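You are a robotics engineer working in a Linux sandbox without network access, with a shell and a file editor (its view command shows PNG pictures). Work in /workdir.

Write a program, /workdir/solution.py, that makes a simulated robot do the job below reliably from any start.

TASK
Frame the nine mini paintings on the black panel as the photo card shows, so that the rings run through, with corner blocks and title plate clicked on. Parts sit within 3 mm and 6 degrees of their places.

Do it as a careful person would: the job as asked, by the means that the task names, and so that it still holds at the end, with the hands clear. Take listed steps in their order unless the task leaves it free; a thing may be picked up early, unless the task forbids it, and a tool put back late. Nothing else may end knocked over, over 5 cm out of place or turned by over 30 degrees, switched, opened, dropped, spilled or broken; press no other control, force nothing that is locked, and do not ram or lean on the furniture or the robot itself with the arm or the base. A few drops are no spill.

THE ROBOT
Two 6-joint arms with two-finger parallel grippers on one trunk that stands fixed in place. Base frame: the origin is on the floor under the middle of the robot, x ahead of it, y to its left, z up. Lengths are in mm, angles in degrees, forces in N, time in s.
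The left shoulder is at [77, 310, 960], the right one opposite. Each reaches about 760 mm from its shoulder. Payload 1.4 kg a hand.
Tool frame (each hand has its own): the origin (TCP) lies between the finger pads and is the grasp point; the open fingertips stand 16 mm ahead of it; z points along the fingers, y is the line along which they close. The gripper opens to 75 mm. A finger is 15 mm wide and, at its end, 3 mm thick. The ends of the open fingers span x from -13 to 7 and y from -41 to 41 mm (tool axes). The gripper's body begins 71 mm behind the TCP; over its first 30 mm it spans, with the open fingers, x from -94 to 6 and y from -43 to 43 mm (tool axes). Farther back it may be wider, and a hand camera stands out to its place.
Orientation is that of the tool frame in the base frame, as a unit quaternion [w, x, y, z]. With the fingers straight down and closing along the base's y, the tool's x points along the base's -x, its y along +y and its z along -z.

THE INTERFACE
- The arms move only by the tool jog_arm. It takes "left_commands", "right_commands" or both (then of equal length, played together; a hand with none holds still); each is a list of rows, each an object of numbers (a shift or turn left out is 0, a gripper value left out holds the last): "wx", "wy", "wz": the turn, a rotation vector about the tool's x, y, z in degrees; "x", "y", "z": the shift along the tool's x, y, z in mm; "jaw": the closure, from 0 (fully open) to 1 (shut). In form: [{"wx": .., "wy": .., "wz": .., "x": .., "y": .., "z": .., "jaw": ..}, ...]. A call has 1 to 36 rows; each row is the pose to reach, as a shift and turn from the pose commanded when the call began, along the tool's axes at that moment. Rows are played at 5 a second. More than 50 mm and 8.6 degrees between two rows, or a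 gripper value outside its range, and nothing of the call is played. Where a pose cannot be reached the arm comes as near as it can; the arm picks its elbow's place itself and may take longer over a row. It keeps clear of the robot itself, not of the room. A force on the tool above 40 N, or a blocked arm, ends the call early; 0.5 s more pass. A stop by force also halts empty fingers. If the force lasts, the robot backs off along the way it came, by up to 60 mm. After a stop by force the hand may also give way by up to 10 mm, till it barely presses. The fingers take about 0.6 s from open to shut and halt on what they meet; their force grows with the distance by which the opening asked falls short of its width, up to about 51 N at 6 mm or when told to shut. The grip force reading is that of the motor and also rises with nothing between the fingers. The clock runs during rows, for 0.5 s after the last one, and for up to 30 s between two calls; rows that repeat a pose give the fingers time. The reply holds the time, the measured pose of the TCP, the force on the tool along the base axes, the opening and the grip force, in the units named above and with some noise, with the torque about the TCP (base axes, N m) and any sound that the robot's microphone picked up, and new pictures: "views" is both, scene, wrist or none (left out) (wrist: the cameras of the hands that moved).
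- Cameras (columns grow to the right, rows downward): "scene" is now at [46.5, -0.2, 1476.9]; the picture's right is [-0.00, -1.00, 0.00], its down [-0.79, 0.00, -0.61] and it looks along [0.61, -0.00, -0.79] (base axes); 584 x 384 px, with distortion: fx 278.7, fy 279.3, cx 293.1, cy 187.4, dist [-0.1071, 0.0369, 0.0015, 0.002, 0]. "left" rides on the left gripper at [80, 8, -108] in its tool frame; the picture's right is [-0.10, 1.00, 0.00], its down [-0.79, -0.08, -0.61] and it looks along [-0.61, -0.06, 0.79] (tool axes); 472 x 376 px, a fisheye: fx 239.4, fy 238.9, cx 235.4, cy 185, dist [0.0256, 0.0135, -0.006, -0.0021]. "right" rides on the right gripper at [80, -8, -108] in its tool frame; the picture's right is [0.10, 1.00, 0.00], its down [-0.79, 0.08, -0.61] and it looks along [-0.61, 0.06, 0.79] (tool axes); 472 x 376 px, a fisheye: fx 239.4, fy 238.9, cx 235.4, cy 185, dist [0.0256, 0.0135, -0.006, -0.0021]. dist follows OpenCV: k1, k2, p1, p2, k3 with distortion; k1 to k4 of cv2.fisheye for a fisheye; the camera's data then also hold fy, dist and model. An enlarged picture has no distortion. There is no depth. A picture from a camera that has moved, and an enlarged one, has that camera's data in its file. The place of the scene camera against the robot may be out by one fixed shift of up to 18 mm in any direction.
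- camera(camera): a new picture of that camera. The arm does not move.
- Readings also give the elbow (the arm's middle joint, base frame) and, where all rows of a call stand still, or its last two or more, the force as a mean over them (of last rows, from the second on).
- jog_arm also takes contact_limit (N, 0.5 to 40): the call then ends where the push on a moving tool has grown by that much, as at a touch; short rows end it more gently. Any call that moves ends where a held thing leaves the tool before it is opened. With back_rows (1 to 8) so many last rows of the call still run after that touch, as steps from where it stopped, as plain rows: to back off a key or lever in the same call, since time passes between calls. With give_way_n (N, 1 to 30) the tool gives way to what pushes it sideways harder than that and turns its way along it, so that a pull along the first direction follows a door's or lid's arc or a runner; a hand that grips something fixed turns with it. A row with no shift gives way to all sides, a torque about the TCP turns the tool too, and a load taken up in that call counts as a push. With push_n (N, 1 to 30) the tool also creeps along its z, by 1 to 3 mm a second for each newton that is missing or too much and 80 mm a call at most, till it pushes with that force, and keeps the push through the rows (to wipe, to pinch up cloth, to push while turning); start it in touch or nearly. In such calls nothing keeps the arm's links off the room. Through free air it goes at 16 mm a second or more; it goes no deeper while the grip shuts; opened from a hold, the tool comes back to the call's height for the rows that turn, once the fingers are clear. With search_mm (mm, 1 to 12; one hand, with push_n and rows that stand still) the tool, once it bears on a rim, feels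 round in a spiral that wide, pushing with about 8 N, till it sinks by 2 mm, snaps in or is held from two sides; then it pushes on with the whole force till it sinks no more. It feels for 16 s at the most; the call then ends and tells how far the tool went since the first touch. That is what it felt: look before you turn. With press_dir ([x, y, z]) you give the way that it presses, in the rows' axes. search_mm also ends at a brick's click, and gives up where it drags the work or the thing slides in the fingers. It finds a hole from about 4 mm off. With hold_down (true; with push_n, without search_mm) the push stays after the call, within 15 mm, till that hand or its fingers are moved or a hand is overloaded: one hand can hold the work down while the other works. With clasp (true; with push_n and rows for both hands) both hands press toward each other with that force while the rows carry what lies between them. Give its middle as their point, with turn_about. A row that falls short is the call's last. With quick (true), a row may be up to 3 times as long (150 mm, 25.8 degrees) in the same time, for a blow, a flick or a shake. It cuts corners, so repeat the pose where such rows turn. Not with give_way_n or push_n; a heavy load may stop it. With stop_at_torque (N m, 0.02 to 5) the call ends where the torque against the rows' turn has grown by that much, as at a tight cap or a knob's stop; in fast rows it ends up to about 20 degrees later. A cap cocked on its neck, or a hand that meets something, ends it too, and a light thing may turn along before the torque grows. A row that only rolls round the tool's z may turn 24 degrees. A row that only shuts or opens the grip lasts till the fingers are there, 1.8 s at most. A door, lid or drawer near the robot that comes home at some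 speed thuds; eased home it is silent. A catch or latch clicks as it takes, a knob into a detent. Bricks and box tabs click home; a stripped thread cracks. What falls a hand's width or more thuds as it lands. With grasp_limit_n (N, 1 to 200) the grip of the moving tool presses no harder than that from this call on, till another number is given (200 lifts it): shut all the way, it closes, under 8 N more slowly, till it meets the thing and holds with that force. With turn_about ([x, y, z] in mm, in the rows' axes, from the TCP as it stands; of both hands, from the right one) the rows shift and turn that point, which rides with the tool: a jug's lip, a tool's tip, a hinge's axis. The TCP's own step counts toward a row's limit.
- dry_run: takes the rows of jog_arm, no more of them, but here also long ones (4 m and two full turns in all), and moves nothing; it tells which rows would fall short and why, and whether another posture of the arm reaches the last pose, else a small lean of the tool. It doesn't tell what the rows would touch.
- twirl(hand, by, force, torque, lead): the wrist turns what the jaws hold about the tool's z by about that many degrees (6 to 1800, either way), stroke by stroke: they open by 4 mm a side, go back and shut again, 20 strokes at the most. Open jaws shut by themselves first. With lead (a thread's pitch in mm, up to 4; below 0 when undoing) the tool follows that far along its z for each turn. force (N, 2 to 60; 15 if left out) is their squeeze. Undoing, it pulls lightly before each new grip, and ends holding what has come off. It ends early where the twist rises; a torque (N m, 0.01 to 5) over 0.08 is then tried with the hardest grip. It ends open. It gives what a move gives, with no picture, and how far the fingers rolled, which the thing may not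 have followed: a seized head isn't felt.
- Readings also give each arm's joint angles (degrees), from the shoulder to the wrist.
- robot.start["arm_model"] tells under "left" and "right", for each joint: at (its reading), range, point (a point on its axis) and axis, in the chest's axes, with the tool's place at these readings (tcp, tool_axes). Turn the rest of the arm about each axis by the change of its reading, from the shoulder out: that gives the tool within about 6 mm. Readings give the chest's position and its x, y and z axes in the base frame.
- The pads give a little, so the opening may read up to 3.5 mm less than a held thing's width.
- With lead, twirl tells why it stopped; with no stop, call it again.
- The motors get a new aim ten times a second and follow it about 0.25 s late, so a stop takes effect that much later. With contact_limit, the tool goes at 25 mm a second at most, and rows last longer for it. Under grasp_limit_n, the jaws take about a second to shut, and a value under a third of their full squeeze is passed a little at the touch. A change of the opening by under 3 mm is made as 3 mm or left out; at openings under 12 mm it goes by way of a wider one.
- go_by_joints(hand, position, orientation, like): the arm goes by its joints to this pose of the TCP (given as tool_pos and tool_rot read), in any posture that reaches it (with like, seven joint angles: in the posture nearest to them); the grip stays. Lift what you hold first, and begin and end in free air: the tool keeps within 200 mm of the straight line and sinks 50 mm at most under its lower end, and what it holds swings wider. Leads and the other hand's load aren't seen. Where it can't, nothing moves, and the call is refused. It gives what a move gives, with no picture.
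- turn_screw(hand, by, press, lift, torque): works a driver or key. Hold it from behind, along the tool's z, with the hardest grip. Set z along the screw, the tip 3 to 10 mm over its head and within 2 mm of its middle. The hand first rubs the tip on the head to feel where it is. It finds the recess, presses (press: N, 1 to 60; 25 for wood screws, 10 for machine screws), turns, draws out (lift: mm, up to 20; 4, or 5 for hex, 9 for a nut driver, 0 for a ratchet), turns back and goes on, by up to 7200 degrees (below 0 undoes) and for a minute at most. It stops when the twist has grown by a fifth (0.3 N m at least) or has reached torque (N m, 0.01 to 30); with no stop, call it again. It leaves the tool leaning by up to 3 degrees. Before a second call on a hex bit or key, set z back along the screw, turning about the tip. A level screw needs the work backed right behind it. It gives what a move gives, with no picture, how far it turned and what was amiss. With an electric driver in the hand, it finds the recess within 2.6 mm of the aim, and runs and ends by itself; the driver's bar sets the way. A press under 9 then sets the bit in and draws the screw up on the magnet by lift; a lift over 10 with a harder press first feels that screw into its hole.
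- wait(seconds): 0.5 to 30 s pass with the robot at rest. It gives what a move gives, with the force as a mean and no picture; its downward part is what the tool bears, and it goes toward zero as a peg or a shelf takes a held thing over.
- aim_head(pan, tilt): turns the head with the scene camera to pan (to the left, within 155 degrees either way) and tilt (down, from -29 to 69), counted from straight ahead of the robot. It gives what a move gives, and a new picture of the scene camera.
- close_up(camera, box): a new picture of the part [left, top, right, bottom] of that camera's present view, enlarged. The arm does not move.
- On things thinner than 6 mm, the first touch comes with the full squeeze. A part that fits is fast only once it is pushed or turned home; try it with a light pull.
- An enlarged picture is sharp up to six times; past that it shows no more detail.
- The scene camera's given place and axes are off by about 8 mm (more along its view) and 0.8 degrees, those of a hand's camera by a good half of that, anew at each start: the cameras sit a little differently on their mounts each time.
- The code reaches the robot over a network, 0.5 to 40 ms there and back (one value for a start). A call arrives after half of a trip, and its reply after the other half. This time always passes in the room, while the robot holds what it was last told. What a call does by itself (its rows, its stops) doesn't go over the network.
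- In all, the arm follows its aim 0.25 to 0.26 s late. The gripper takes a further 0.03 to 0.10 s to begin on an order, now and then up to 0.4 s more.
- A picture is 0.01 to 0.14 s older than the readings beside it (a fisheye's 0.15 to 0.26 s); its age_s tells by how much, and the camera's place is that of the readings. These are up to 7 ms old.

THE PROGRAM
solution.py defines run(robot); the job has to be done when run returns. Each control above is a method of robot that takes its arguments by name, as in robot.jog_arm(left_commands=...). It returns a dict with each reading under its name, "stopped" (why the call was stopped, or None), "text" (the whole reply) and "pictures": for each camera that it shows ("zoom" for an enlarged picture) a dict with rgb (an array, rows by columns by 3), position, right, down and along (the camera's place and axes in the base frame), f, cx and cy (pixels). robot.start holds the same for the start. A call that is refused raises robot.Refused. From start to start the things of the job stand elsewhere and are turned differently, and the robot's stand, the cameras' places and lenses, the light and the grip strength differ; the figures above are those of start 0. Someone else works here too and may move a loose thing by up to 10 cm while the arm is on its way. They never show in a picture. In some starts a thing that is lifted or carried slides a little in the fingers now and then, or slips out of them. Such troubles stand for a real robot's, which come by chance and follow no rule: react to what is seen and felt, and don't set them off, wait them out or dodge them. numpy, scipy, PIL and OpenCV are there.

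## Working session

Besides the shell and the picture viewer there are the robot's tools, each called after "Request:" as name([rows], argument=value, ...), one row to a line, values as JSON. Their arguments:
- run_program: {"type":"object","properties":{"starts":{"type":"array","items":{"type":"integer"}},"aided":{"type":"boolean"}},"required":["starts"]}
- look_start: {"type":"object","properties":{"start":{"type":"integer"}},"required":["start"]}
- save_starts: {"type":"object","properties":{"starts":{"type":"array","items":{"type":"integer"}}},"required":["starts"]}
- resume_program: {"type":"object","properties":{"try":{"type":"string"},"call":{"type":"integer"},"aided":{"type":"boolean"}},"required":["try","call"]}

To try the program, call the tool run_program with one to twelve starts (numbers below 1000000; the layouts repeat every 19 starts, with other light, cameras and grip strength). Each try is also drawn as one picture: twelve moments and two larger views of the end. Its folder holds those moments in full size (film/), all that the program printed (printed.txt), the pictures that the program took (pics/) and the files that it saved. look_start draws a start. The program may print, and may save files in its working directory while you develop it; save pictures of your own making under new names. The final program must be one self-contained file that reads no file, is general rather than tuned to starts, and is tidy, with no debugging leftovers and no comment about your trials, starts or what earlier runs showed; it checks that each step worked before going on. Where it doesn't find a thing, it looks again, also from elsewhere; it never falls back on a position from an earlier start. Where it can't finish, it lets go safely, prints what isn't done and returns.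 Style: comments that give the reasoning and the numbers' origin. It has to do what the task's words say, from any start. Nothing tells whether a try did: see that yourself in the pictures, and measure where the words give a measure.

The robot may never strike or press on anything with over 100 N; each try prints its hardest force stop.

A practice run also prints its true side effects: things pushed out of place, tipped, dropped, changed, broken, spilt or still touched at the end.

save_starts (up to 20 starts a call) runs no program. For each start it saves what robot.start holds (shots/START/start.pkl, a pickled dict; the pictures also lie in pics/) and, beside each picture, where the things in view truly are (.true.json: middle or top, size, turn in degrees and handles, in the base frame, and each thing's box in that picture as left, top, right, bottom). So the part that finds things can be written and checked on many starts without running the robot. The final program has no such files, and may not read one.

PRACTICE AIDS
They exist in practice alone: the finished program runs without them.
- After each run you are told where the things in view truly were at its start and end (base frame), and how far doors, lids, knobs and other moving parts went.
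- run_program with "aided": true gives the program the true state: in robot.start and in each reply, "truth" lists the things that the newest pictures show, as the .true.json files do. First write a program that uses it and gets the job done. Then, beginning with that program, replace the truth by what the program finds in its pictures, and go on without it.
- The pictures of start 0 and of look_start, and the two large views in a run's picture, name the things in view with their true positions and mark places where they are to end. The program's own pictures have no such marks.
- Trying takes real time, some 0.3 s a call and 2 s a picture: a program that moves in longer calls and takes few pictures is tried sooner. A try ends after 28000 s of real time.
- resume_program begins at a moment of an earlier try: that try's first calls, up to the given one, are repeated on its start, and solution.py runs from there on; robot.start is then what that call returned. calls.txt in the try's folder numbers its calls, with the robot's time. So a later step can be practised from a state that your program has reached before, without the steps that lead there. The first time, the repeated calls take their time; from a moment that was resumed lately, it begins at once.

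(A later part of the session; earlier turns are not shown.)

Request:
run_program(starts=[0], aided=true)

```text
start 0: the program ran to its end; ended at 0 s after 10 calls; force stops 0; side effects: none; picture: runs/003_start0/film.png
truly, at the start (base frame, mm): backing panel middle [564.0, -52.0, 754.0], turned -93.0 degrees; mini painting middle [498.0, 155.0, 757.0], turned 92.0 degrees; mini painting middle [605.0, 151.0, 757.0], turned 171.0 degrees; mini painting middle [364.0, 80.0, 748.0], turned 19.0 degrees; mini painting middle [399.0, 412.0, 753.0], turned 79.0 degrees; mini painting middle [628.0, 452.0, 748.0], turned -38.0 degrees; mini painting middle [329.0, 413.0, 753.0], turned 95.0 degrees; mini painting middle [345.0, 180.0, 757.0], turned -164.0 degrees; mini painting middle [513.0, 349.0, 757.0], turned 178.0 degrees; mini painting middle [533.0, 270.0, 757.0], turned 5.0 degrees; frame rail middle [547.0, -236.0, 762.0], turned 1.0 degrees; frame rail middle [547.0, -286.0, 762.0], turned 1.0 degrees; frame rail middle [487.0, -338.0, 762.0], turned 174.0 degrees; frame rail middle [548.0, -386.0, 762.0], turned 1.0 degrees; corner block middle [671.0, -551.0, 757.0], turned 65.0 degrees; corner block middle [341.0, -368.0, 755.0], turned 91.0 degrees
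truly, at the end (base frame, mm): backing panel middle [564.0, -52.0, 754.0], turned -93.0 degrees; mini painting middle [498.0, 155.0, 757.0], turned 92.0 degrees; mini painting middle [605.0, 151.0, 757.0], turned 171.0 degrees; mini painting middle [364.0, 80.0, 748.0], turned 19.0 degrees; mini painting middle [399.0, 412.0, 753.0], turned 79.0 degrees; mini painting middle [628.0, 452.0, 748.0], turned -38.0 degrees; mini painting middle [329.0, 413.0, 753.0], turned 95.0 degrees; mini painting middle [345.0, 180.0, 757.0], turned -164.0 degrees; mini painting middle [513.0, 349.0, 757.0], turned 178.0 degrees; mini painting middle [533.0, 270.0, 757.0], turned 5.0 degrees; frame rail middle [547.0, -236.0, 762.0], turned 1.0 degrees; frame rail middle [547.0, -286.0, 762.0], turned 1.0 degrees; frame rail middle [487.0, -338.0, 762.0], turned 174.0 degrees; frame rail middle [548.0, -386.0, 762.0], turned 1.0 degrees; corner block middle [671.0, -551.0, 757.0], turned 65.0 degrees; corner block middle [341.0, -368.0, 755.0], turned 91.0 degrees
': array([0.7875, 0.0816, 0.6109]), 'along': array([ 0.6089,  0.0514, -0.7916]), 'f': 313.7, 'cx': 225.9, 'cy': 214.7, 'age_s': 0.182, 'rgb': (472, 472, 3)}
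taken dict_keys(['stopped', 'text', 'taken', 'truth', 'pictures'])
[{'name': 'backing panel', 'centre': [564.0, -52.0, 754.0], 'size': [256.0, 288.0, 28.0], 'yaw': -93.0, 'tilt': 0, 'foot_top_z': [740.0, 768.0]}, {'name': 'mini painting', 'centre': [498.0, 155.0, 757.0], 'size': [50.0, 50.0, 16.0], 'yaw': 92.0, 'tilt': 0, 'foot_top_z': [749.0, 765.0]}, {'name': 'mini painting', 'centre': [605.0, 151.0, 757.0], 'size': [50.0, 50.0, 16.0], 'yaw': 171.0, 'tilt': 0, 'foot_top_z': [749.0, 765.0]}, {'name': 'mini painting', 'centre': [364.0, 80.0, 748.0], 'size': [50.0, 50.0, 16.0], 'yaw': 19.0, 'tilt': 0, 'foot_top_z': [740.0, 756.0]}, {'name': 'mini painting', 'centre': [399.0, 412.0, 753.0], 'size': [50.0, 50.0, 16.0], 'yaw': 79.0, 'tilt': 11, 'foot_top_z': [740.0, 766.0]}, {'name': 'mini painting', 'centre': [628.0, 452.0, 748.0], 'size': [50.0, 50.0, 16.0], 'yaw': -38.0, 'tilt': 0, 'foot_top_z': [740.0, 756.0]}, {'name': 'mini painting', 'centre': [329.0, 413.0, 753.0], 'size': [50.0, 50.0, 16.0], 'yaw': 95.0, 'tilt': 11, 'foot_top_z': [740.0, 766.0]}, {'name': 'mini painting', 'centre': [345.0, 180.0, 757.0], 'size': [50.0, 50.0, 16.0], 'yaw': -164.0, 'tilt': 0, 'foot_top_z': [749.0, 765.0]}, {'name': 'mini painting', 'centre': [513.0, 349.0, 757.0], 'size': [50.0, 50.0, 16.0], 'yaw': 178.0, 'tilt': 0, 'foot_top_z': [749.0, 765.0]}, {'name': 'mini painting', 'centre': [533.0, 270.0, 757.0], 'size': [50.0, 50.0, 16.0], 'yaw': 5.0, 'tilt': 0, 'foot_top_z': [749.0, 765.0]}, {'name': 'frame rail', 'centre': [547.0, -236.0, 762.0], 'size': [195.0, 20.0, 26.0], 'yaw': 1.0, 'tilt': 0, 'foot_top_z': [749.0, 775.0]}, {'name': 'frame rail', 'centre': [547.0, -286.0, 762.0], 'size': [195.0, 20.0, 26.0], 'yaw': 1.0, 'tilt': 0, 'foot_top_z': [749.0, 775.0]}, {'name': 'frame rail', 'centre':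 [487.0, -338.0, 762.0], 'size': [195.0, 20.0, 26.0], 'yaw': 174.0, 'tilt': 0, 'foot_top_z': [749.0, 775.0]}, {'name': 'frame rail', 'centre': [548.0, -386.0, 762.0], 'size': [195.0, 20.0, 26.0], 'yaw': 1.0, 'tilt': 0, 'foot_top_z': [749.0, 775.0]}, {'name': 'corner block', 'centre': [671.0, -551.0, 757.0], 'size': [34.0, 34.0, 35.0], 'yaw': 65.0, 'tilt': 0, 'foot_top_z': [740.0, 775.0]}, {'name': 'corner block', 'centre': [341.0, -368.0, 755.0], 'size': [34.0, 34.0, 35.0], 'yaw': 91.0, 'tilt': 81, 'foot_top_z': [736.0, 775.0]}]
```

```bash
cd /workdir; ls -R runs/003_start0; cut -c1-400 runs/003_start0/printed.txt | head -30; cat runs/003_start0/calls.txt; python3 -c "
import cv2,glob,numpy as np
fs=sorted(glob.glob('runs/003_start0/pics/*zoom*.png'))
ims=[cv2.imread(f) for f in fs]
print([(f,i.shape) for f,i in zip(fs,ims)])
def pad(i):
    o=np.zeros((590,590,3),np.uint8); o[:i.shape[0],:i.shape[1]]=i; return o
ims=[pad(i) for i in ims]
cv2.imwrite('view/a.png',np.vstack([np.hstack(ims[:3]),np.hstack(ims[3:6])]))
cv2.imwrite('view/b.png',np.hstack(ims[6:9]))
"
```

```text
runs/003_start0:
calls.txt
film
film.png
pics
printed.txt
solution.py

runs/003_start0/film:
00_0s.png
01_0s.png
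02_0s.png
03_0s.png
04_0s.png
05_0s.png
06_0s.png
07_0s.png
08_0s.png
09_0s.png
10_0s.png
11_0s.png

runs/003_start0/pics:
000_left.json
000_left.png
000_right.json
000_right.png
000_scene.json
000_scene.png
001_zoom.json
001_zoom.png
002_zoom.json
002_zoom.png
003_zoom.json
003_zoom.png
004_zoom.json
004_zoom.png
005_zoom.json
005_zoom.png
006_zoom.json
006_zoom.png
007_zoom.json
007_zoom.png
008_zoom.json
008_zoom.png
009_zoom.json
009_zoom.png
010_right.json
010_right.png
/workdir/runs/003_start0 ['Refused', 'start']
[{'name': 'backing panel', 'centre': [564.0, -52.0, 754.0], 'size': [256.0, 288.0, 28.0], 'yaw': -93.0, 'tilt': 0, 'foot_top_z': [740.0, 768.0]}, {'name': 'mini painting', 'centre': [498.0, 155.0, 757.0], 'size': [50.0, 50.0, 16.0], 'yaw': 92.0, 'tilt': 0, 'foot_top_z': [749.0, 765.0]}, {'name': 'mini painting', 'centre': [605.0, 151.0, 757.0], 'size': [50.0, 50.0, 16.0], 'yaw': 171.0, 'tilt': 0, 
0.5739099979400635 4.24 times; it has an f, cx and cy of its own
{'position': array([ 4.6500e+01, -2.0000e-01,  1.4769e+03]), 'right': array([-0.0014, -1.    ,  0.    ]), 'down': array([-0.7893,  0.0011, -0.6141]), 'along': array([ 0.6141, -0.0008, -0.7893]), 'f': 1182.9, 'cx': 219.4, 'cy': 117.1, 'age_s': 0.099, 'rgb': (385, 584, 3)}
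0.3555634021759033 3.79 times; it has an f, cx and cy of its own
{'position': array([ 4.6500e+01, -2.0000e-01,  1.4769e+03]), 'right': array([-0.0014, -1.    ,  0.    ]), 'down': array([-0.7893,  0.0011, -0.6141]), 'along': array([ 0.6141, -0.0008, -0.7893]), 'f': 1055.9, 'cx': 177.4, 'cy': 488.8, 'age_s': 0.086, 'rgb': (385, 584, 3)}
0.48148679733276367 6.58 times; it has an f, cx and cy of its own
{'position': array([ 4.6500e+01, -2.0000e-01,  1.4769e+03]), 'right': array([-0.0014, -1.    ,  0.    ]), 'down': array([-0.7893,  0.0011, -0.6141]), 'along': array([ 0.6141, -0.0008, -0.7893]), 'f': 1834.5, 'cx': -655.8, 'cy': -284.1, 'age_s': 0.096, 'rgb': (385, 584, 3)}
0.35001707077026367 5.24 times; it has an f, cx and cy of its own
{'position': array([ 4.6500e+01, -2.0000e-01,  1.4769e+03]), 'right': array([-0.0014, -1.    ,  0.    ]), 'down': array([-0.7893,  0.0011, -0.6141]), 'along': array([ 0.6141, -0.0008, -0.7893]), 'f': 1460.1, 'cx': -616.1, 'cy': 152.0, 'age_s': 0.083, 'rgb': (385, 584, 3)}
0.3924434185028076 4.71 times; it has an f, cx and cy of its own
{'position': array([ 4.6500e+01, -2.0000e-01,  1.4769e+03]), 'right': array([-0.0014, -1.    ,  0.    ]), 'down': array([-0.7893,  0.0011, -0.6141]), 'along': array([ 0.6141, -0.0008, -0.7893]), 'f': 1312.6, 'cx': -160.5, 'cy': 59.7, 'age_s': 0.103, 'rgb': (385, 584, 3)}
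0.3524131774902344 6.54 times; it has an f, cx and cy of its own
{'position': array([ 4.6500e+01, -2.0000e-01,  1.4769e+03]), 'right': array([-0.0014, -1.    ,  0.    ]), 'down': array([-0.7893,  0.0011, -0.6141]), 'along': array([ 0.6141, -0.0008, -0.7893]), 'f': 1823.5, 'cx': 1214.7, 'cy': -283.0, 'age_s': 0.103, 'rgb': (385, 584, 3)}
0.4488492012023926 7.59 times; it has an f, cx and cy of its own
{'position': array([ 4.6500e+01, -2.0000e-01,  1.4769e+03]), 'right': array([-0.0014, -1.    ,  0.    ]), 'down': array([-0.7893,  0.0011, -0.6141]), 'along': array([ 0.6141, -0.0008, -0.7893]), 'f': 2114.8, 'cx': 645.9, 'cy': -384.8, 'age_s': 0.089, 'rgb': (385, 584, 3)}
{'position': array([ 173.6, -478. , 1067.4]), 'right': array([-0.0959,  0.9953, -0.0093]), 'down': array([0.7875, 0.0816, 0.611 ]), 'along': array([ 0.6089,  0.0514, -0.7916]), 'f': 1252.4, 'cx': -129.3, 'cy': 478.0, 'age_s': 0.162, 'rgb': (472, 472, 3)}
{'position': array([ 173.6, -478. , 1067.4]), 'right': array([-0.0959,  0.9953, -0.0093]), 'down': array([0.7875, 0.0816, 0.6109]), 'along': array([ 0.6089,  0.0514, -0.7916]), 'f': 313.7, 'cx': 225.9, 'cy': 214.7, 'age_s': 0.182, 'rgb': (472, 472, 3)}
taken dict_keys(['stopped', 'text', 'taken', 'truth', 'pictures'])
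[{'name': 'backing panel', 'centre': [564.0, -52.0, 754.0], 'size': [256.0, 288.0, 28.0], 'yaw': -93.0, 'tilt': 0, 'foot_top_z': [740.0, 768.0]}, {'name': 'mini painting', 'centre': [498.0, 155.0, 757.0], 'size': [50.0, 50.0, 16.0], 'yaw': 92.0, 'tilt': 0, 'foot_top_z': [749.0, 765.0]}, {'name': 'mini painting', 'centre': [605.0, 151.0, 757.0], 'size': [50.0, 50.0, 16.0], 'yaw': 171.0, 'tilt': 0, 
1 0.0 s close_up
2 0.0 s close_up
3 0.1 s close_up
4 0.1 s close_up
5 0.1 s close_up
6 0.1 s close_up
7 0.1 s close_up
8 0.1 s close_up
9 0.1 s close_up
10 0.2 s camera
[('runs/003_start0/pics/001_zoom.png', (385, 584, 3)), ('runs/003_start0/pics/002_zoom.png', (385, 584, 3)), ('runs/003_start0/pics/003_zoom.png', (385, 584, 3)), ('runs/003_start0/pics/004_zoom.png', (385, 584, 3)), ('runs/003_start0/pics/005_zoom.png', (385, 584, 3)), ('runs/003_start0/pics/006_zoom.png', (385, 584, 3)), ('runs/003_start0/pics/007_zoom.png', (385, 584, 3)), ('runs/003_start0/pics/008_zoom.png', (472, 472, 3)), ('runs/003_start0/pics/009_zoom.png', (472, 472, 3))]
```

View /workdir/view/a.png

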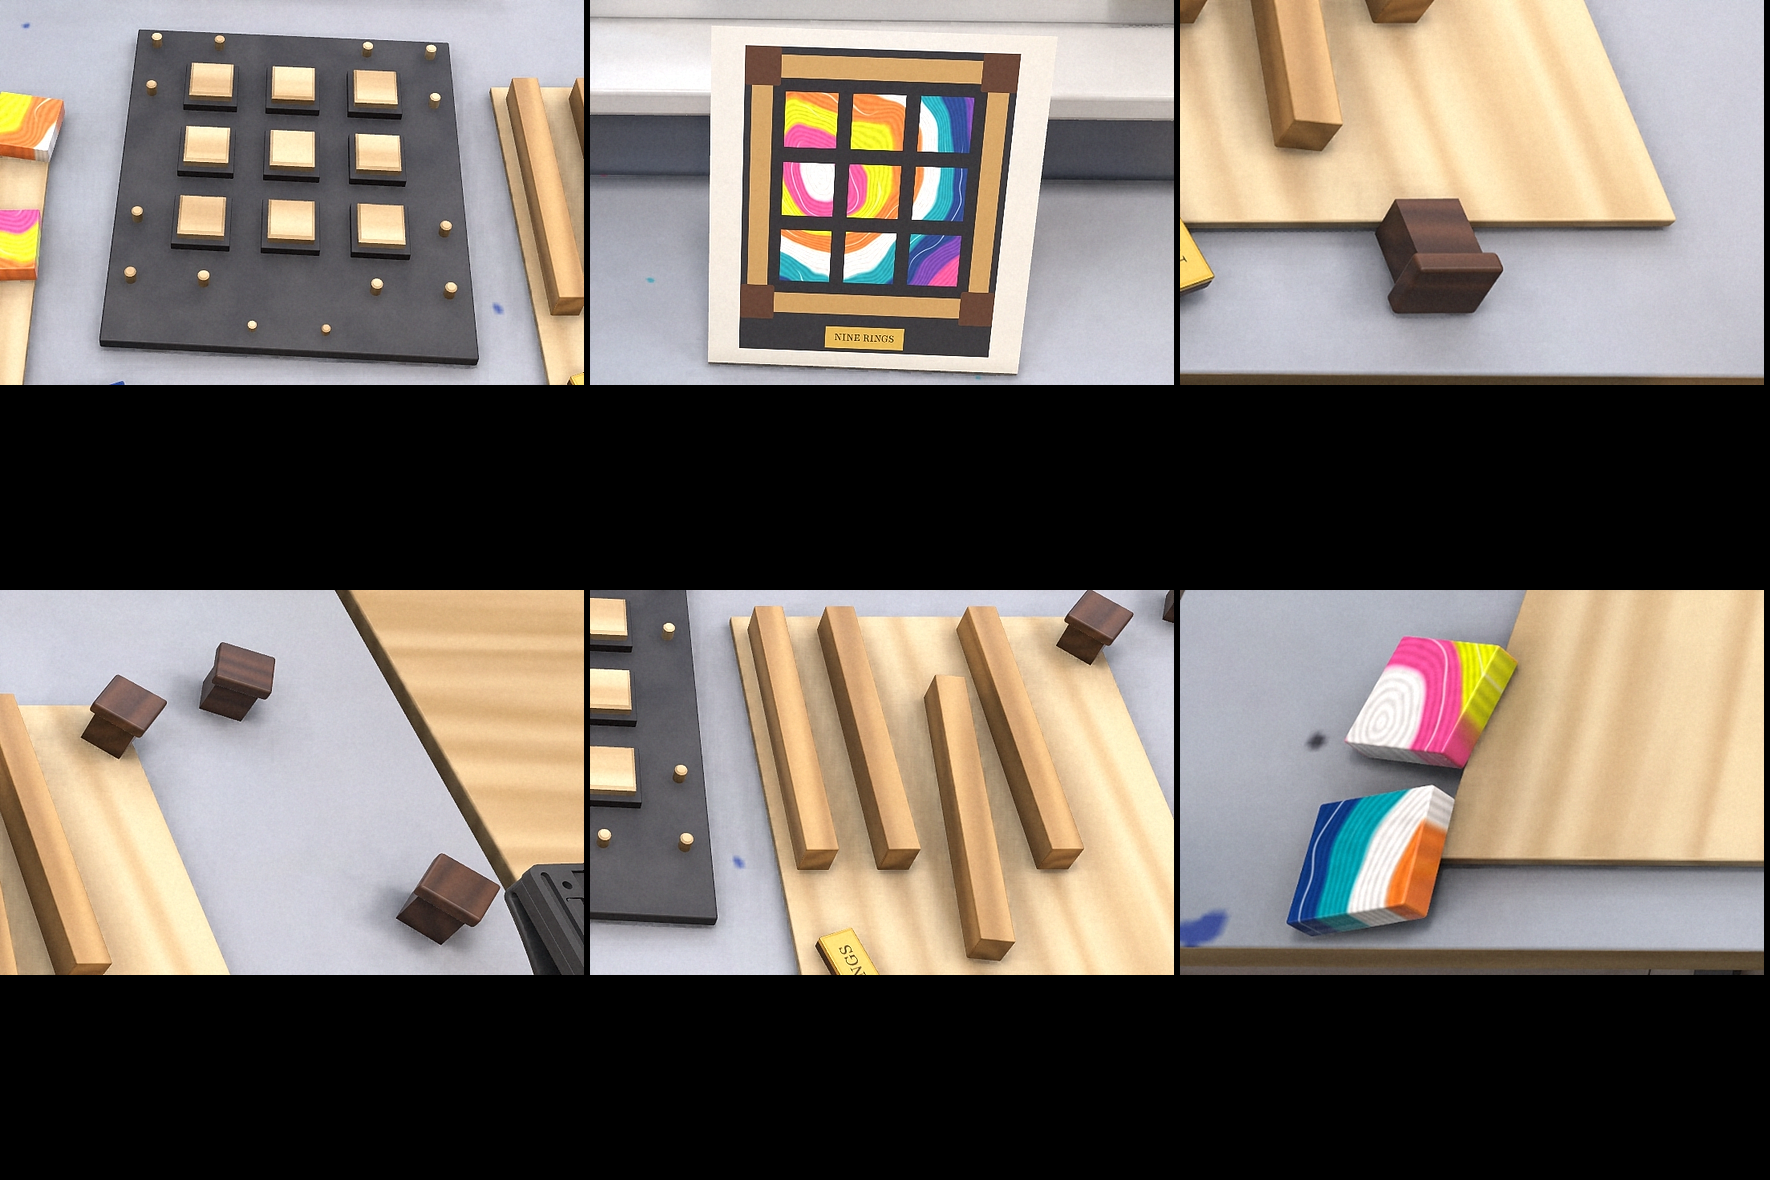

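View /workdir/view/b.png

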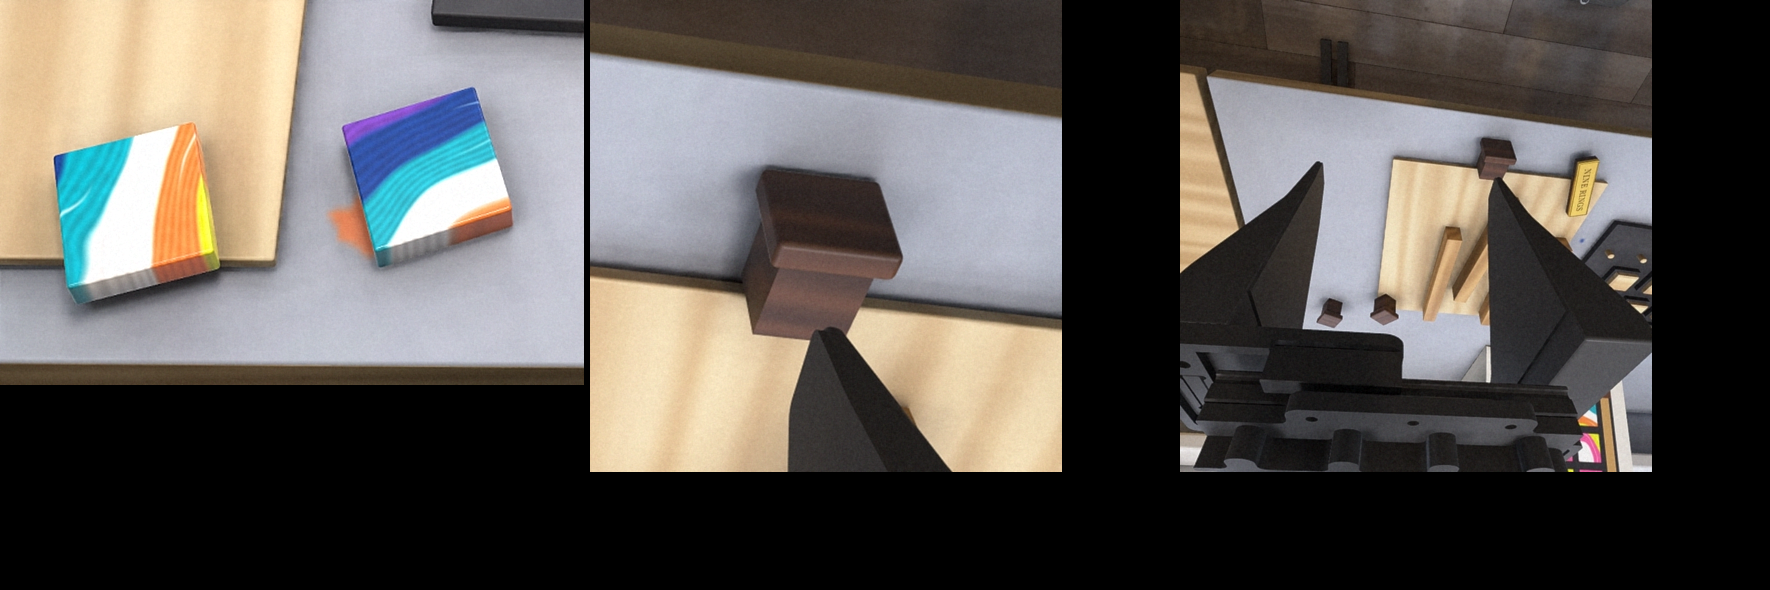

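```bash
cd /workdir; mkdir -p dev; cat > dev/base.py <<'EOF'
import pickle, time, os, math
import numpy as np, cv2
from scipy.spatial.transform import Rotation as Rot

def pose(R=None,p=(0,0,0)):
    T=np.eye(4)
    if R is not None: T[:3,:3]=R
    T[:3,3]=p
    return T
def inv(T):
    R=T[:3,:3].T
    return pose(R,-R@T[:3,3])
def rot(v):
    return cv2.Rodrigues(np.radians(np.asarray(v,float)))[0]
def rotvec(R):
    return np.degrees(Rot.from_matrix(R[:3,:3]).as_rotvec())
def tool_pose(r,h):
    q=r[h+'_tool_rot']
    return pose(Rot.from_quat([q[1],q[2],q[3],q[0]]).as_matrix(),r[h+'_tool_pos'])
DOWN=np.diag([-1.,1,-1])
def down(p,yaw=0,lean=0):
    return pose(rot([0,0,yaw])@rot([0,-lean,0])@DOWN,p)
def cam_pose(p):
    R=np.array([p['right'],p['down'],p['along']]).T
    u,_,vt=np.linalg.svd(R)
    return pose(u@vt,p['position'])
def project(p,X,T=None):
    T=cam_pose(p) if T is None else T
    Xc=(np.atleast_2d(X)-T[:3,3])@T[:3,:3]
    K=np.array([[p['f'],0,p['cx']],[0,p.get('fy',p['f']),p['cy']],[0,0,1.]])
    if p.get('model')=='fisheye':
        return cv2.fisheye.projectPoints(Xc.reshape(-1,1,3),np.zeros(3),np.zeros(3),K,np.array(p['dist'],float))[0].reshape(-1,2)
    return cv2.projectPoints(Xc,np.zeros(3),np.zeros(3),K,np.array(p.get('dist',np.zeros(5)),float))[0].reshape(-1,2)
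class Rig:
    def __init__(s,robot):
        s.robot=robot; s.log=[]; s.r=robot.start
        s.cmd={h:tool_pose(s.r,h) for h in('left','right')}
        s.pics=dict(robot.start['pictures'])
    def call(s,name,tag=None,**k):
        t=time.time()
        r=getattr(s.robot,name)(**k)
        if 'left_tool_pos' in r: s.r=r
        for c,p in r.get('pictures',{}).items(): s.pics[c]=p
        s.log.append(dict(name=name,tag=tag,args=k,reply=r,cmd={h:T.copy() for h,T in s.cmd.items()},read=s.r if r is s.r else {a:b for a,b in s.r.items() if a!='pictures'},dt=time.time()-t))
        return r
    def T(s,h): return tool_pose(s.r,h)
    def rows(s,h,T,step=30,astep=7,hold=1,jaw=None):
        D=inv(s.cmd[h])@T; v=rotvec(D)
        n=int(max(1,math.ceil(np.linalg.norm(D[:3,3])/step),math.ceil(np.linalg.norm(v)/astep)))
        rows=[]
        for i in list(range(1,n+1))+[n]*hold:
            f=i/n
            row=dict(zip(('x','y','z','wx','wy','wz'),map(float,np.r_[D[:3,3]*f,v*f])))
            if jaw is not None: row['jaw']=jaw
            rows.append(row)
        return rows
    def move(s,h,T,step=30,astep=7,hold=1,jaw=None,tag=None,quiet=False,**k):
        rows=s.rows(h,T,step,astep,hold,jaw)
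        s.cmd[h]=T.copy()
        r=s.call('jog_arm',tag=tag,**{h+'_commands':rows},**k)
        E=s.T(h)
        if not quiet: print(tag,h,'cmd',T[:3,3].round(1),'err',(E[:3,3]-T[:3,3]).round(1),rotvec(E[:3,:3]@T[:3,:3].T).round(2),'F',r[h+'_wrist_force'],'w',r[h+'_grip_width'],'q',r[h+'_joint angles'],r['stopped'],'t',r['clock'],round(s.log[-1]['dt'],2))
        return r
    def zoom(s,c,box,tag=None):
        return s.call('close_up',tag=tag,camera=c,box=[int(b) for b in box])['pictures']['zoom']
    def zoom_at(s,X,half,tag=None):
        u=project(s.pics['scene'],np.array(X,float))[0]
        return s.zoom('scene',[max(0,u[0]-half*1.5),max(0,u[1]-half),min(584,u[0]+half*1.5),min(384,u[1]+half)],tag)
    def save(s):
        pickle.dump(dict(start=s.robot.start,log=s.log),open('log.pkl','wb'))
EOF
cat > solution.py <<'EOF'
import sys; sys.path.insert(0,'/workdir/dev')
from base import *
def run(robot):
    g=Rig(robot)
    try:
        h='right'
        g.move(h,down([300,-300,900]),tag='a')
        g.move(h,down([400,-120,880],20,10),tag='b')
        r=g.call('camera',camera='scene')
        g.zoom_at([400,-120,950],70,'hand')
        k=0
        P=[([440,-100,850],20,10),([440,-100,820],20,10),([460,-80,820],0,20),([500,-80,820],0,30),([540,-120,820],0,30),([500,-120,820],60,0),([480,-120,820],90,0),([480,-120,820],120,0),([440,-100,820],-40,0),([440,-100,850],20,10)]
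        for p,y,l in P:
            r=g.move(h,down(p,y,l),tag='view')
            if r['stopped']: print(r['text'])
            g.call('camera',camera=h,tag='full')
            g.zoom(h,[100,0,372,250],'z')
            if y in(90,):
                g.call('camera',camera='scene')
                g.zoom_at([p[0],p[1]-30,900],60,'hand')
        print(r['text'])
        # small steps
        p=np.array([440,-100,850.])
        for ax in range(3):
            for d in (1,1,1,1,2,2,-1,-1,-1,-1,-2,-2,-4,4):
                p[ax]+=d
                g.move(h,down(p,20,10),hold=0,tag='step')
                g.zoom(h,[100,0,372,250],'s')
    finally:
        g.save()
EOF
```

```text
(no output)
```

Request:
run_program(starts=[0])

```text
start 0: the program ran to its end; ended at 55 s after 120 calls; force stops 0; side effects: none; picture: runs/004_start0/film.png
truly, at the start (base frame, mm): backing panel middle [564.0, -52.0, 754.0], turned -93.0 degrees; mini painting middle [498.0, 155.0, 757.0], turned 92.0 degrees; mini painting middle [605.0, 151.0, 757.0], turned 171.0 degrees; mini painting middle [364.0, 80.0, 748.0], turned 19.0 degrees; mini painting middle [399.0, 412.0, 753.0], turned 79.0 degrees; mini painting middle [628.0, 452.0, 748.0], turned -38.0 degrees; mini painting middle [329.0, 413.0, 753.0], turned 95.0 degrees; mini painting middle [345.0, 180.0, 757.0], turned -164.0 degrees; mini painting middle [513.0, 349.0, 757.0], turned 178.0 degrees; mini painting middle [533.0, 270.0, 757.0], turned 5.0 degrees; frame rail middle [547.0, -236.0, 762.0], turned 1.0 degrees; frame rail middle [547.0, -286.0, 762.0], turned 1.0 degrees; frame rail middle [487.0, -338.0, 762.0], turned 174.0 degrees; frame rail middle [548.0, -386.0, 762.0],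 turned 1.0 degrees; corner block middle [671.0, -551.0, 757.0], turned 65.0 degrees; corner block middle [341.0, -368.0, 755.0], turned 91.0 degrees
truly, at the end (base frame, mm): backing panel middle [564.0, -52.0, 754.0], turned -93.0 degrees; mini painting middle [498.0, 155.0, 757.0], turned 92.0 degrees; mini painting middle [605.0, 151.0, 757.0], turned 171.0 degrees; mini painting middle [364.0, 80.0, 748.0], turned 19.0 degrees; mini painting middle [399.0, 412.0, 753.0], turned 79.0 degrees; mini painting middle [628.0, 452.0, 748.0], turned -38.0 degrees; mini painting middle [329.0, 413.0, 753.0], turned 95.0 degrees; mini painting middle [345.0, 180.0, 757.0], turned -164.0 degrees; mini painting middle [513.0, 349.0, 757.0], turned 178.0 degrees; mini painting middle [533.0, 270.0, 757.0], turned 5.0 degrees; frame rail middle [547.0, -236.0, 762.0], turned 1.0 degrees; frame rail middle [547.0, -286.0, 762.0], turned 1.0 degrees; frame rail middle [487.0, -338.0, 762.0], turned 174.0 degrees; frame rail middle [548.0, -386.0, 762.0], turned 1.0 degrees; corner block middle [671.0, -551.0, 757.0], turned 65.0 degrees; corner block middle [341.0, -368.0, 755.0], turned 91.0 degrees
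 75.1 q [27.2, 39.3, 0.0, 80.8, 50.4, 91.4, 7.0] None t 44.3 0.46
step right cmd [ 440. -100.  850.] err [-0.3 -1.1 -0.1] [-0.04 -0.03  0.34] F [-2.0, -0.3, -0.2] w 75.1 q [27.5, 39.5, 0.0, 80.2, 50.4, 91.4, 7.1] None t 45.0 0.47
step right cmd [ 440. -100.  851.] err [-0.1 -1.3 -0.8] [-0.04 -0.03  0.34] F [-0.8, -0.7, -0.3] w 75.1 q [27.4, 39.5, 0.0, 80.2, 50.4, 91.4, 7.1] None t 45.8 0.46
step right cmd [ 440. -100.  852.] err [ 0.5 -0.2 -0.3] [-0.02 -0.15  0.36] F [1.8, 0.8, -0.1] w 75.1 q [27.5, 39.5, 0.0, 79.9, 50.7, 91.4, 7.1] None t 46.5 0.46
step right cmd [ 440. -100.  853.] err [ 0.5 -0.5 -0.5] [-0.04 -0.03  0.34] F [-1.2, -0.1, -0.3] w 75.1 q [27.5, 39.5, 0.0, 79.6, 50.9, 91.4, 7.1] None t 47.2 0.45
step right cmd [ 440. -100.  854.] err [ 0.9 -0.8 -0.5] [-0.04 -0.03  0.34] F [-1.1, -0.6, 0.1] w 75.1 q [27.4, 39.5, 0.0, 79.4, 51.1, 91.4, 7.1] None t 48.0 0.43
step right cmd [ 440. -100.  856.] err [ 0.2 -0.7 -2. ] [-0.17  0.07  0.33] F [0.3, -0.2, -0.8] w 75.1 q [27.5, 39.5, 0.0, 79.4, 51.4, 91.4, 7.1] None t 48.7 0.44
step right cmd [ 440. -100.  858.] err [ 0.3 -0.9 -2.4] [-0.17  0.07  0.33] F [-1.0, -0.3, 0.1] w 75.1 q [27.4, 39.4, 0.0, 79.2, 51.7, 91.4, 7.1] None t 49.4 0.45
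step right cmd [ 440. -100.  857.] err [ 0.3 -0.9 -1.3] [-0.17  0.07  0.33] F [0.5, 0.0, 0.3] w 75.1 q [27.4, 39.4, 0.0, 79.2, 51.7, 91.4, 7.1] None t 50.2 0.45
step right cmd [ 440. -100.  856.] err [ 0.  -0.2 -0.5] [-0.17  0.07  0.33] F [-0.6, 0.8, 0.3] w 75.1 q [27.5, 39.3, 0.0, 79.2, 51.6, 91.4, 7.1] None t 50.9 0.45
step right cmd [ 440. -100.  855.] err [0.  0.  0.4] [-0.17  0.07  0.33] F [1.9, -1.1, 0.7] w 75.1 q [27.6, 39.3, 0.0, 79.2, 51.6, 91.4, 7.1] None t 51.6 0.46
step right cmd [ 440. -100.  854.] err [-0.1  0.4  0.4] [-0.17  0.07  0.33] F [1.0, 0.1, 0.3] w 75.1 q [27.6, 39.4, 0.0, 79.4, 51.4, 91.4, 7.2] None t 52.4 0.46
step right cmd [ 440. -100.  852.] err [-0.5  0.2  0.1] [-0.17  0.07  0.33] F [0.7, 0.2, 1.3] w 75.1 q [27.6, 39.5, 0.0, 79.8, 50.9, 91.4, 7.2] None t 53.1 0.48
step right cmd [ 440. -100.  850.] err [-0.8  0.3  0.1] [-0.17  0.07  0.33] F [0.1, -0.9, 0.2] w 75.1 q [27.6, 39.6, 0.0, 80.0, 50.6, 91.4, 7.2] None t 53.9 0.45
step right cmd [ 440. -100.  846.] err [-0.9 -0.2  1. ] [-0.17  0.07  0.33] F [-0.5, 0.5, 0.5] w 75.1 q [27.6, 39.7, 0.0, 80.5, 49.9, 91.4, 7.2] None t 54.6 0.46
step right cmd [ 440. -100.  850.] err [-0.9  0.4 -0.9] [-0.19  0.18  0.33] F [-0.4, -0.6, 0.1] w 75.1 q [27.6, 39.7, 0.0, 80.1, 50.4, 91.4, 7.2] None t 55.3 0.44
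```

```bash
cd /workdir; head -58 runs/004_start0/printed.txt | cut -c1-220; cat > dev/sheet.py <<'EOF'
import cv2,numpy as np,sys
def sheet(ims,out,cols=4,size=None,labels=None):
    ims=[cv2.imread(i) if isinstance(i,str) else i for i in ims]
    if size: ims=[cv2.resize(i,None,fx=size/max(i.shape[:2]),fy=size/max(i.shape[:2]),interpolation=cv2.INTER_AREA if size<max(i.shape[:2]) else cv2.INTER_CUBIC) for i in ims]
    H=max(i.shape[0] for i in ims); W=max(i.shape[1] for i in ims)
    cols=min(cols,len(ims)); rows=-(-len(ims)//cols)
    o=np.zeros((rows*H,cols*W,3),np.uint8)
    for k,i in enumerate(ims):
        y,x=k//cols*H,k%cols*W
        o[y:y+i.shape[0],x:x+i.shape[1]]=i
        cv2.putText(o,str(labels[k] if labels else k),(x+3,y+16),0,0.55,(0,0,255),2)
    cv2.imwrite(out,o)
if __name__=='__main__':
    sheet(sys.argv[4:],sys.argv[1],int(sys.argv[2]),int(sys.argv[3]) or None,[f.split('/')[-1][:-4] for f in sys.argv[4:]])
EOF
ls runs/004_start0/pics/*.png | head -30 | tr '\n' ' '; cd runs/004_start0/pics; python3 /workdir/dev/sheet.py /workdir/view/a.png 4 0 $(ls *.png | sed -n '5,13p') $(ls *.png | sed -n '19,21p')
```

```text
a right cmd [ 300. -300.  900.] err [0.3 0.4 0.8] [0.   0.   0.34] F [0.3, 0.1, 0.1] w 75.1 q [0.1, 5.5, 0.0, 117.2, 57.3, 90.0, -0.2] None t 2.1 1.37
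b right cmd [ 400. -120.  880.] err [-2.   0.6 -0.2] [-0.07  0.2   0.23] F [-0.6, -1.0, 0.0] w 75.1 q [27.8, 27.8, 0.0, 91.8, 50.7, 91.3, 7.5] None t 4.3 1.33
view right cmd [ 440. -100.  850.] err [-2.  1.  0.] [-0.07  0.32  0.01] F [-0.9, 0.1, -0.7] w 75.1 q [27.7, 39.6, 0.0, 80.0, 50.8, 91.3, 7.6] None t 5.4 0.73
view right cmd [ 440. -100.  820.] err [-0.6  0.7  0.2] [-0.07  0.32  0.01] F [-2.8, -1.5, 0.3] w 75.1 q [27.6, 42.0, 0.0, 83.0, 45.3, 91.3, 7.5] None t 6.3 0.67
view right cmd [460. -80. 820.] err [-0.8  0.3 -1.1] [0.05 0.19 0.36] F [1.1, 1.1, -0.2] w 75.1 q [29.8, 40.1, 0.0, 87.4, 35.2, 99.6, 28.1] None t 7.9 1.07
view right cmd [500. -80. 820.] err [-2.5  2.4  1.1] [0.19 0.34 0.17] F [-0.9, -0.7, 0.7] w 75.1 q [29.4, 40.3, 0.0, 88.8, 24.4, 103.9, 26.1] None t 9.0 0.82
view right cmd [ 540. -120.  820.] err [-0.1 -0.1 -0.6] [-0.08 -0.13 -0.14] F [1.2, -0.5, -1.2] w 75.1 q [22.5, 44.0, 0.0, 82.9, 25.0, 101.2, 19.9] None t 10.2 0.8
view right cmd [ 500. -120.  820.] err [-0.5  0.8  0.4] [-0.1  -0.06 -0.25] F [-1.7, -0.6, 0.2] w 75.1 q [25.4, 64.9, 0.0, 41.4, 73.7, 90.1, -34.4] None t 12.9 1.9
view right cmd [ 480. -120.  820.] err [-1.4  0.1 -2.4] [-0.08  0.24 -0.16] F [1.7, 0.5, 0.0] w 75.1 q [28.2, 53.1, 0.0, 64.7, 62.5, 90.1, -61.7] None t 14.7 1.17
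view right cmd [ 480. -120.  820.] err [-0.8  0.7 -1.2] [-0.4   0.23 -0.  ] F [1.0, 1.1, -0.3] w 75.1 q [28.9, 47.7, 0.0, 74.3, 58.4, 90.2, -91.1] None t 16.4 1.01
view right cmd [ 440. -100.  820.] err [-1.2 -0.1 -1.3] [-0.15 -0.07  0.23] F [2.9, 0.3, 0.3] w 75.1 q [22.6, 45.9, 0.0, 77.4, 56.7, 90.1, 62.5] None t 21.8 3.5
view right cmd [ 440. -100.  850.] err [-0.3 -1.3 -1.8] [-0.16  0.18 -0.01] F [-1.7, -1.9, -0.6] w 75.1 q [27.4, 39.7, 0.0, 80.2, 50.4, 91.4, 7.3] None t 24.4 1.68
clock: 24.4
left_tool_pos: [267.0, 452.3, 959.3]
left_tool_rot: [-0.003, 0.0, 1.0, 0.003]
left_wrist_force: [0.5, 0.1, -0.1]
left_moment: [0.01, -0.03, 0.01]
left_grip_width: 75.1
left_gripper_force: 0.1
left_joint angles: [-31.0, 4.9, 0.0, 104.2, 70.9, 90.5, -30.9]
left_elbow: [96.9, 322.1, 1222.9]
right_tool_pos: [439.7, -101.3, 848.2]
right_tool_rot: [0.084, -0.173, 0.981, 0.014]
right_wrist_force: [-1.7, -1.9, -0.6]
right_moment: [0.02, 0.04, 0.0]
right_grip_width: 75.1
right_gripper_force: 0.0
right_joint angles: [27.4, 39.7, 0.0, 80.2, 50.4, 91.4, 7.3]
right_elbow: [227.9, -213.1, 1163.0]
right joints allow a turn about the tool's z of: [110.0, -130.0]
chest position: [0.1, 0.1, 960.1]
chest axes: [[1.0, 0.0, 0.0], [0.0, 1.0, 0.0], [0.0, 0.0, 1.0]]
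head pan, tilt: [-0.1, 52.1]
step right cmd [ 441. -100.  850.] err [ 0.2 -0.4  0. ] [-0.12 -0.04 -0.01] F [0.0, -0.4, 0.5] w 75.1 q [27.4, 39.8, 0.0, 79.7, 50.5, 91.4, 7.3] None t 25.2 0.52
step right cmd [ 442. -100.  850.] err [-0.8 -0.4  0. ] [-0.1  -0.15 -0.01] F [-1.4, -0.9, 0.5] w 75.1 q [27.4, 39.8, 0.0, 79.7, 50.5, 91.4, 7.3] None t 25.9 0.51
step right cmd [ 443. -100.  850.] err [-0.6 -0.6 -0.5] [-0.12 -0.04 -0.01] F [-1.7, -1.0, 0.1] w 75.1 q [27.3, 40.1, 0.0, 79.3, 50.7, 91.4, 7.2] None t 26.7 0.54
step right cmd [ 444. -100.  850.] err [-0.1 -0.5  0.3] [-0.1  -0.15 -0.01] F [-0.5, -0.5, 0.1] w 75.1 q [27.3, 40.3, 0.0, 78.9, 50.9, 91.4, 7.1] None t 27.4 0.5
step right cmd [ 446. -100.  850.] err [0.3 0.7 0.2] [-0.1  -0.15 -0.01] F [-1.1, -0.4, -0.4] w 75.1 q [27.3, 40.8, 0.0, 78.0, 51.2, 91.4, 7.1] None t 28.1 0.47
step right cmd [ 448. -100.  850.] err [ 0.2  0.6 -0.1] [-0.1  -0.15 -0.01] F [-0.9, -0.9, 0.0] w 75.1 q [27.2, 41.3, 0.0, 77.2, 51.5, 91.4, 7.0] None t 28.9 0.48
step right cmd [ 447. -100.  850.] err [ 0.2  0.4 -0.5] [-0.13 -0.04  0.1 ] F [1.7, 1.4, 0.1] w 75.1 q [27.2, 41.2, 0.0, 77.5, 51.5, 91.4, 7.0] None t 29.6 0.45
step right cmd [ 446. -100.  850.] err [-0.5  0.  -1.9] [-0.29  0.16  0.1 ] F [1.6, 0.5, 0.4] w 75.1 q [27.2, 41.2, 0.0, 77.8, 51.4, 91.4, 7.0] None t 30.3 0.47
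step right cmd [ 445. -100.  850.] err [ 0.1 -0.3 -1.7] [-0.29  0.16  0.1 ] F [1.4, 0.9, 0.3] w 75.1 q [27.2, 41.1, 0.0, 77.9, 51.4, 91.4, 7.0] None t 31.0 0.46
step right cmd [ 444. -100.  850.] err [-0.3 -0.6 -1.3] [-0.29  0.16  0.1 ] F [1.8, 0.3, -0.3] w 75.1 q [27.3, 40.7, 0.0, 78.5, 51.2, 91.4, 7.0] None t 31.8 0.47
step right cmd [ 442. -100.  850.] err [-0.3 -0.4 -1.4] [-0.31  0.16  0.32] F [0.7, 0.4, 0.3] w 75.1 q [27.4, 40.3, 0.0, 79.2, 50.9, 91.4, 7.0] None t 32.5 0.49
step right cmd [ 440. -100.  850.] err [-0.7  0.  -0.9] [-0.31  0.16  0.32] F [0.3, 0.5, 0.1] w 75.1 q [27.6, 39.8, 0.0, 79.9, 50.7, 91.4, 7.2] None t 33.2 0.55
step right cmd [ 436. -100.  850.] err [-1.3 -0.4 -2. ] [-0.22  0.29  0.45] F [-0.5, -0.8, -0.6] w 75.1 q [27.8, 39.0, 0.0, 81.5, 49.9, 91.4, 7.4] None t 34.0 0.57
step right cmd [ 440. -100.  850.] err [ 0.4  0.  -0.3] [-0.01 -0.14  0.22] F [-2.2, -1.5, -0.1] w 75.1 q [27.5, 39.7, 0.0, 80.0, 50.3, 91.3, 7.3] None t 34.7 0.37
step right cmd [440. -99. 850.] err [-0.3 -0.2 -0.7] [-0.04 -0.03  0.34] F [0.3, 0.2, 0.5] w 75.1 q [27.7, 39.6, 0.0, 80.1, 50.3, 91.4, 7.3] None t 35.4 0.47
step right cmd [440. -98. 850.] err [-0.2 -0.1  0. ] [-0.04 -0.03  0.34] F [0.2, 0.0, -0.4] w 75.1 q [27.8, 39.8, 0.0, 79.8, 50.5, 91.4, 7.3] None t 36.1 0.46
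step right cmd [440. -97. 850.] err [-1.  -0.2  0. ] [-0.04 -0.03  0.34] F [0.2, -0.5, -0.6] w 75.1 q [27.9, 39.7, 0.0, 79.8, 50.5, 91.4, 7.4] None t 36.9 0.45
step right cmd [440. -96. 850.] err [-0.3 -0.3 -0.3] [-0.04 -0.04  0.36] F [-1.6, -1.2, -0.3] w 75.1 q [28.0, 39.9, 0.0, 79.6, 50.6, 91.4, 7.5] None t 37.6 0.44
step right cmd [440. -94. 850.] err [ 0.3  0.1 -0.6] [ 0.07 -0.02  0.37] F [-2.8, -1.5, -0.6] w 75.1 q [28.2, 40.3, 0.0, 78.9, 50.8, 91.4, 7.7] None t 38.4 0.41
step right cmd [440. -92. 850.] err [-0.2  0.2  0.1] [ 0.09 -0.12  0.35] F [-0.5, -1.0, 0.3] w 75.1 q [28.4, 40.4, 0.0, 78.6, 51.0, 91.4, 8.0] None t 39.1 0.44
step right cmd [440. -93. 850.] err [ 0.2  0.2 -0.1] [-0.01 -0.14  0.22] F [-0.2, -0.2, 0.4] w 75.1 q [28.3, 40.4, 0.0, 78.7, 51.0, 91.4, 8.0] None t 39.8 0.46
step right cmd [440. -94. 850.] err [-0.7  0.4 -1. ] [-0.05  0.09  0.23] F [0.5, 0.3, -0.4] w 75.1 q [28.3, 40.4, 0.0, 79.0, 50.9, 91.4, 8.0] None t 40.5 0.48
step right cmd [440. -95. 850.] err [-1.2  0.2 -1.7] [-0.08  0.31  0.12] F [-1.4, -0.1, -0.2] w 75.1 q [28.2, 40.3, 0.0, 79.2, 50.8, 91.4, 7.9] None t 41.4 0.57
step right cmd [440. -96. 850.] err [-0.8  1.5 -1.2] [-0.06  0.2   0.12] F [0.8, 0.4, -1.0] w 75.1 q [28.2, 40.3, 0.0, 79.1, 50.9, 91.4, 7.9] None t 42.1 0.49
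step right cmd [440. -98. 850.] err [-1.3  1.1 -1.6] [-0.19  0.29  0.11] F [1.1, 1.3, 0.0] w 75.1 q [27.9, 40.0, 0.0, 79.6, 50.7, 91.4, 7.8] None t 42.8 0.47
runs/004_start0/pics/000_left.png runs/004_start0/pics/000_right.png runs/004_start0/pics/000_scene.png runs/004_start0/pics/003_scene.png runs/004_start0/pics/004_zoom.png runs/004_start0/pics/006_right.png runs/004_start0/pics/007_zoom.png runs/004_start0/pics/009_right.png runs/004_start0/pics/010_zoom.png runs/004_start0/pics/012_right.png runs/004_start0/pics/013_zoom.png runs/004_start0/pics/015_right.png runs/004_start0/pics/016_zoom.png runs/004_start0/pics/019_right.png runs/004_start0/pics/020_zoom.png runs/004_start0/pics/022_right.png runs/004_start0/pics/023_zoom.png runs/004_start0/pics/025_right.png runs/004_start0/pics/026_zoom.png runs/004_start0/pics/027_scene.png runs/004_start0/pics/028_zoom.png runs/004_start0/pics/030_right.png runs/004_start0/pics/031_zoom.png runs/004_start0/pics/034_right.png runs/004_start0/pics/035_zoom.png runs/004_start0/pics/037_right.png runs/004_start0/pics/038_zoom.png runs/004_start0/pics/040_zoom.png runs/004_start0/pics/042_zoom.png runs/004_start0/pics/044_zoom.png 
```

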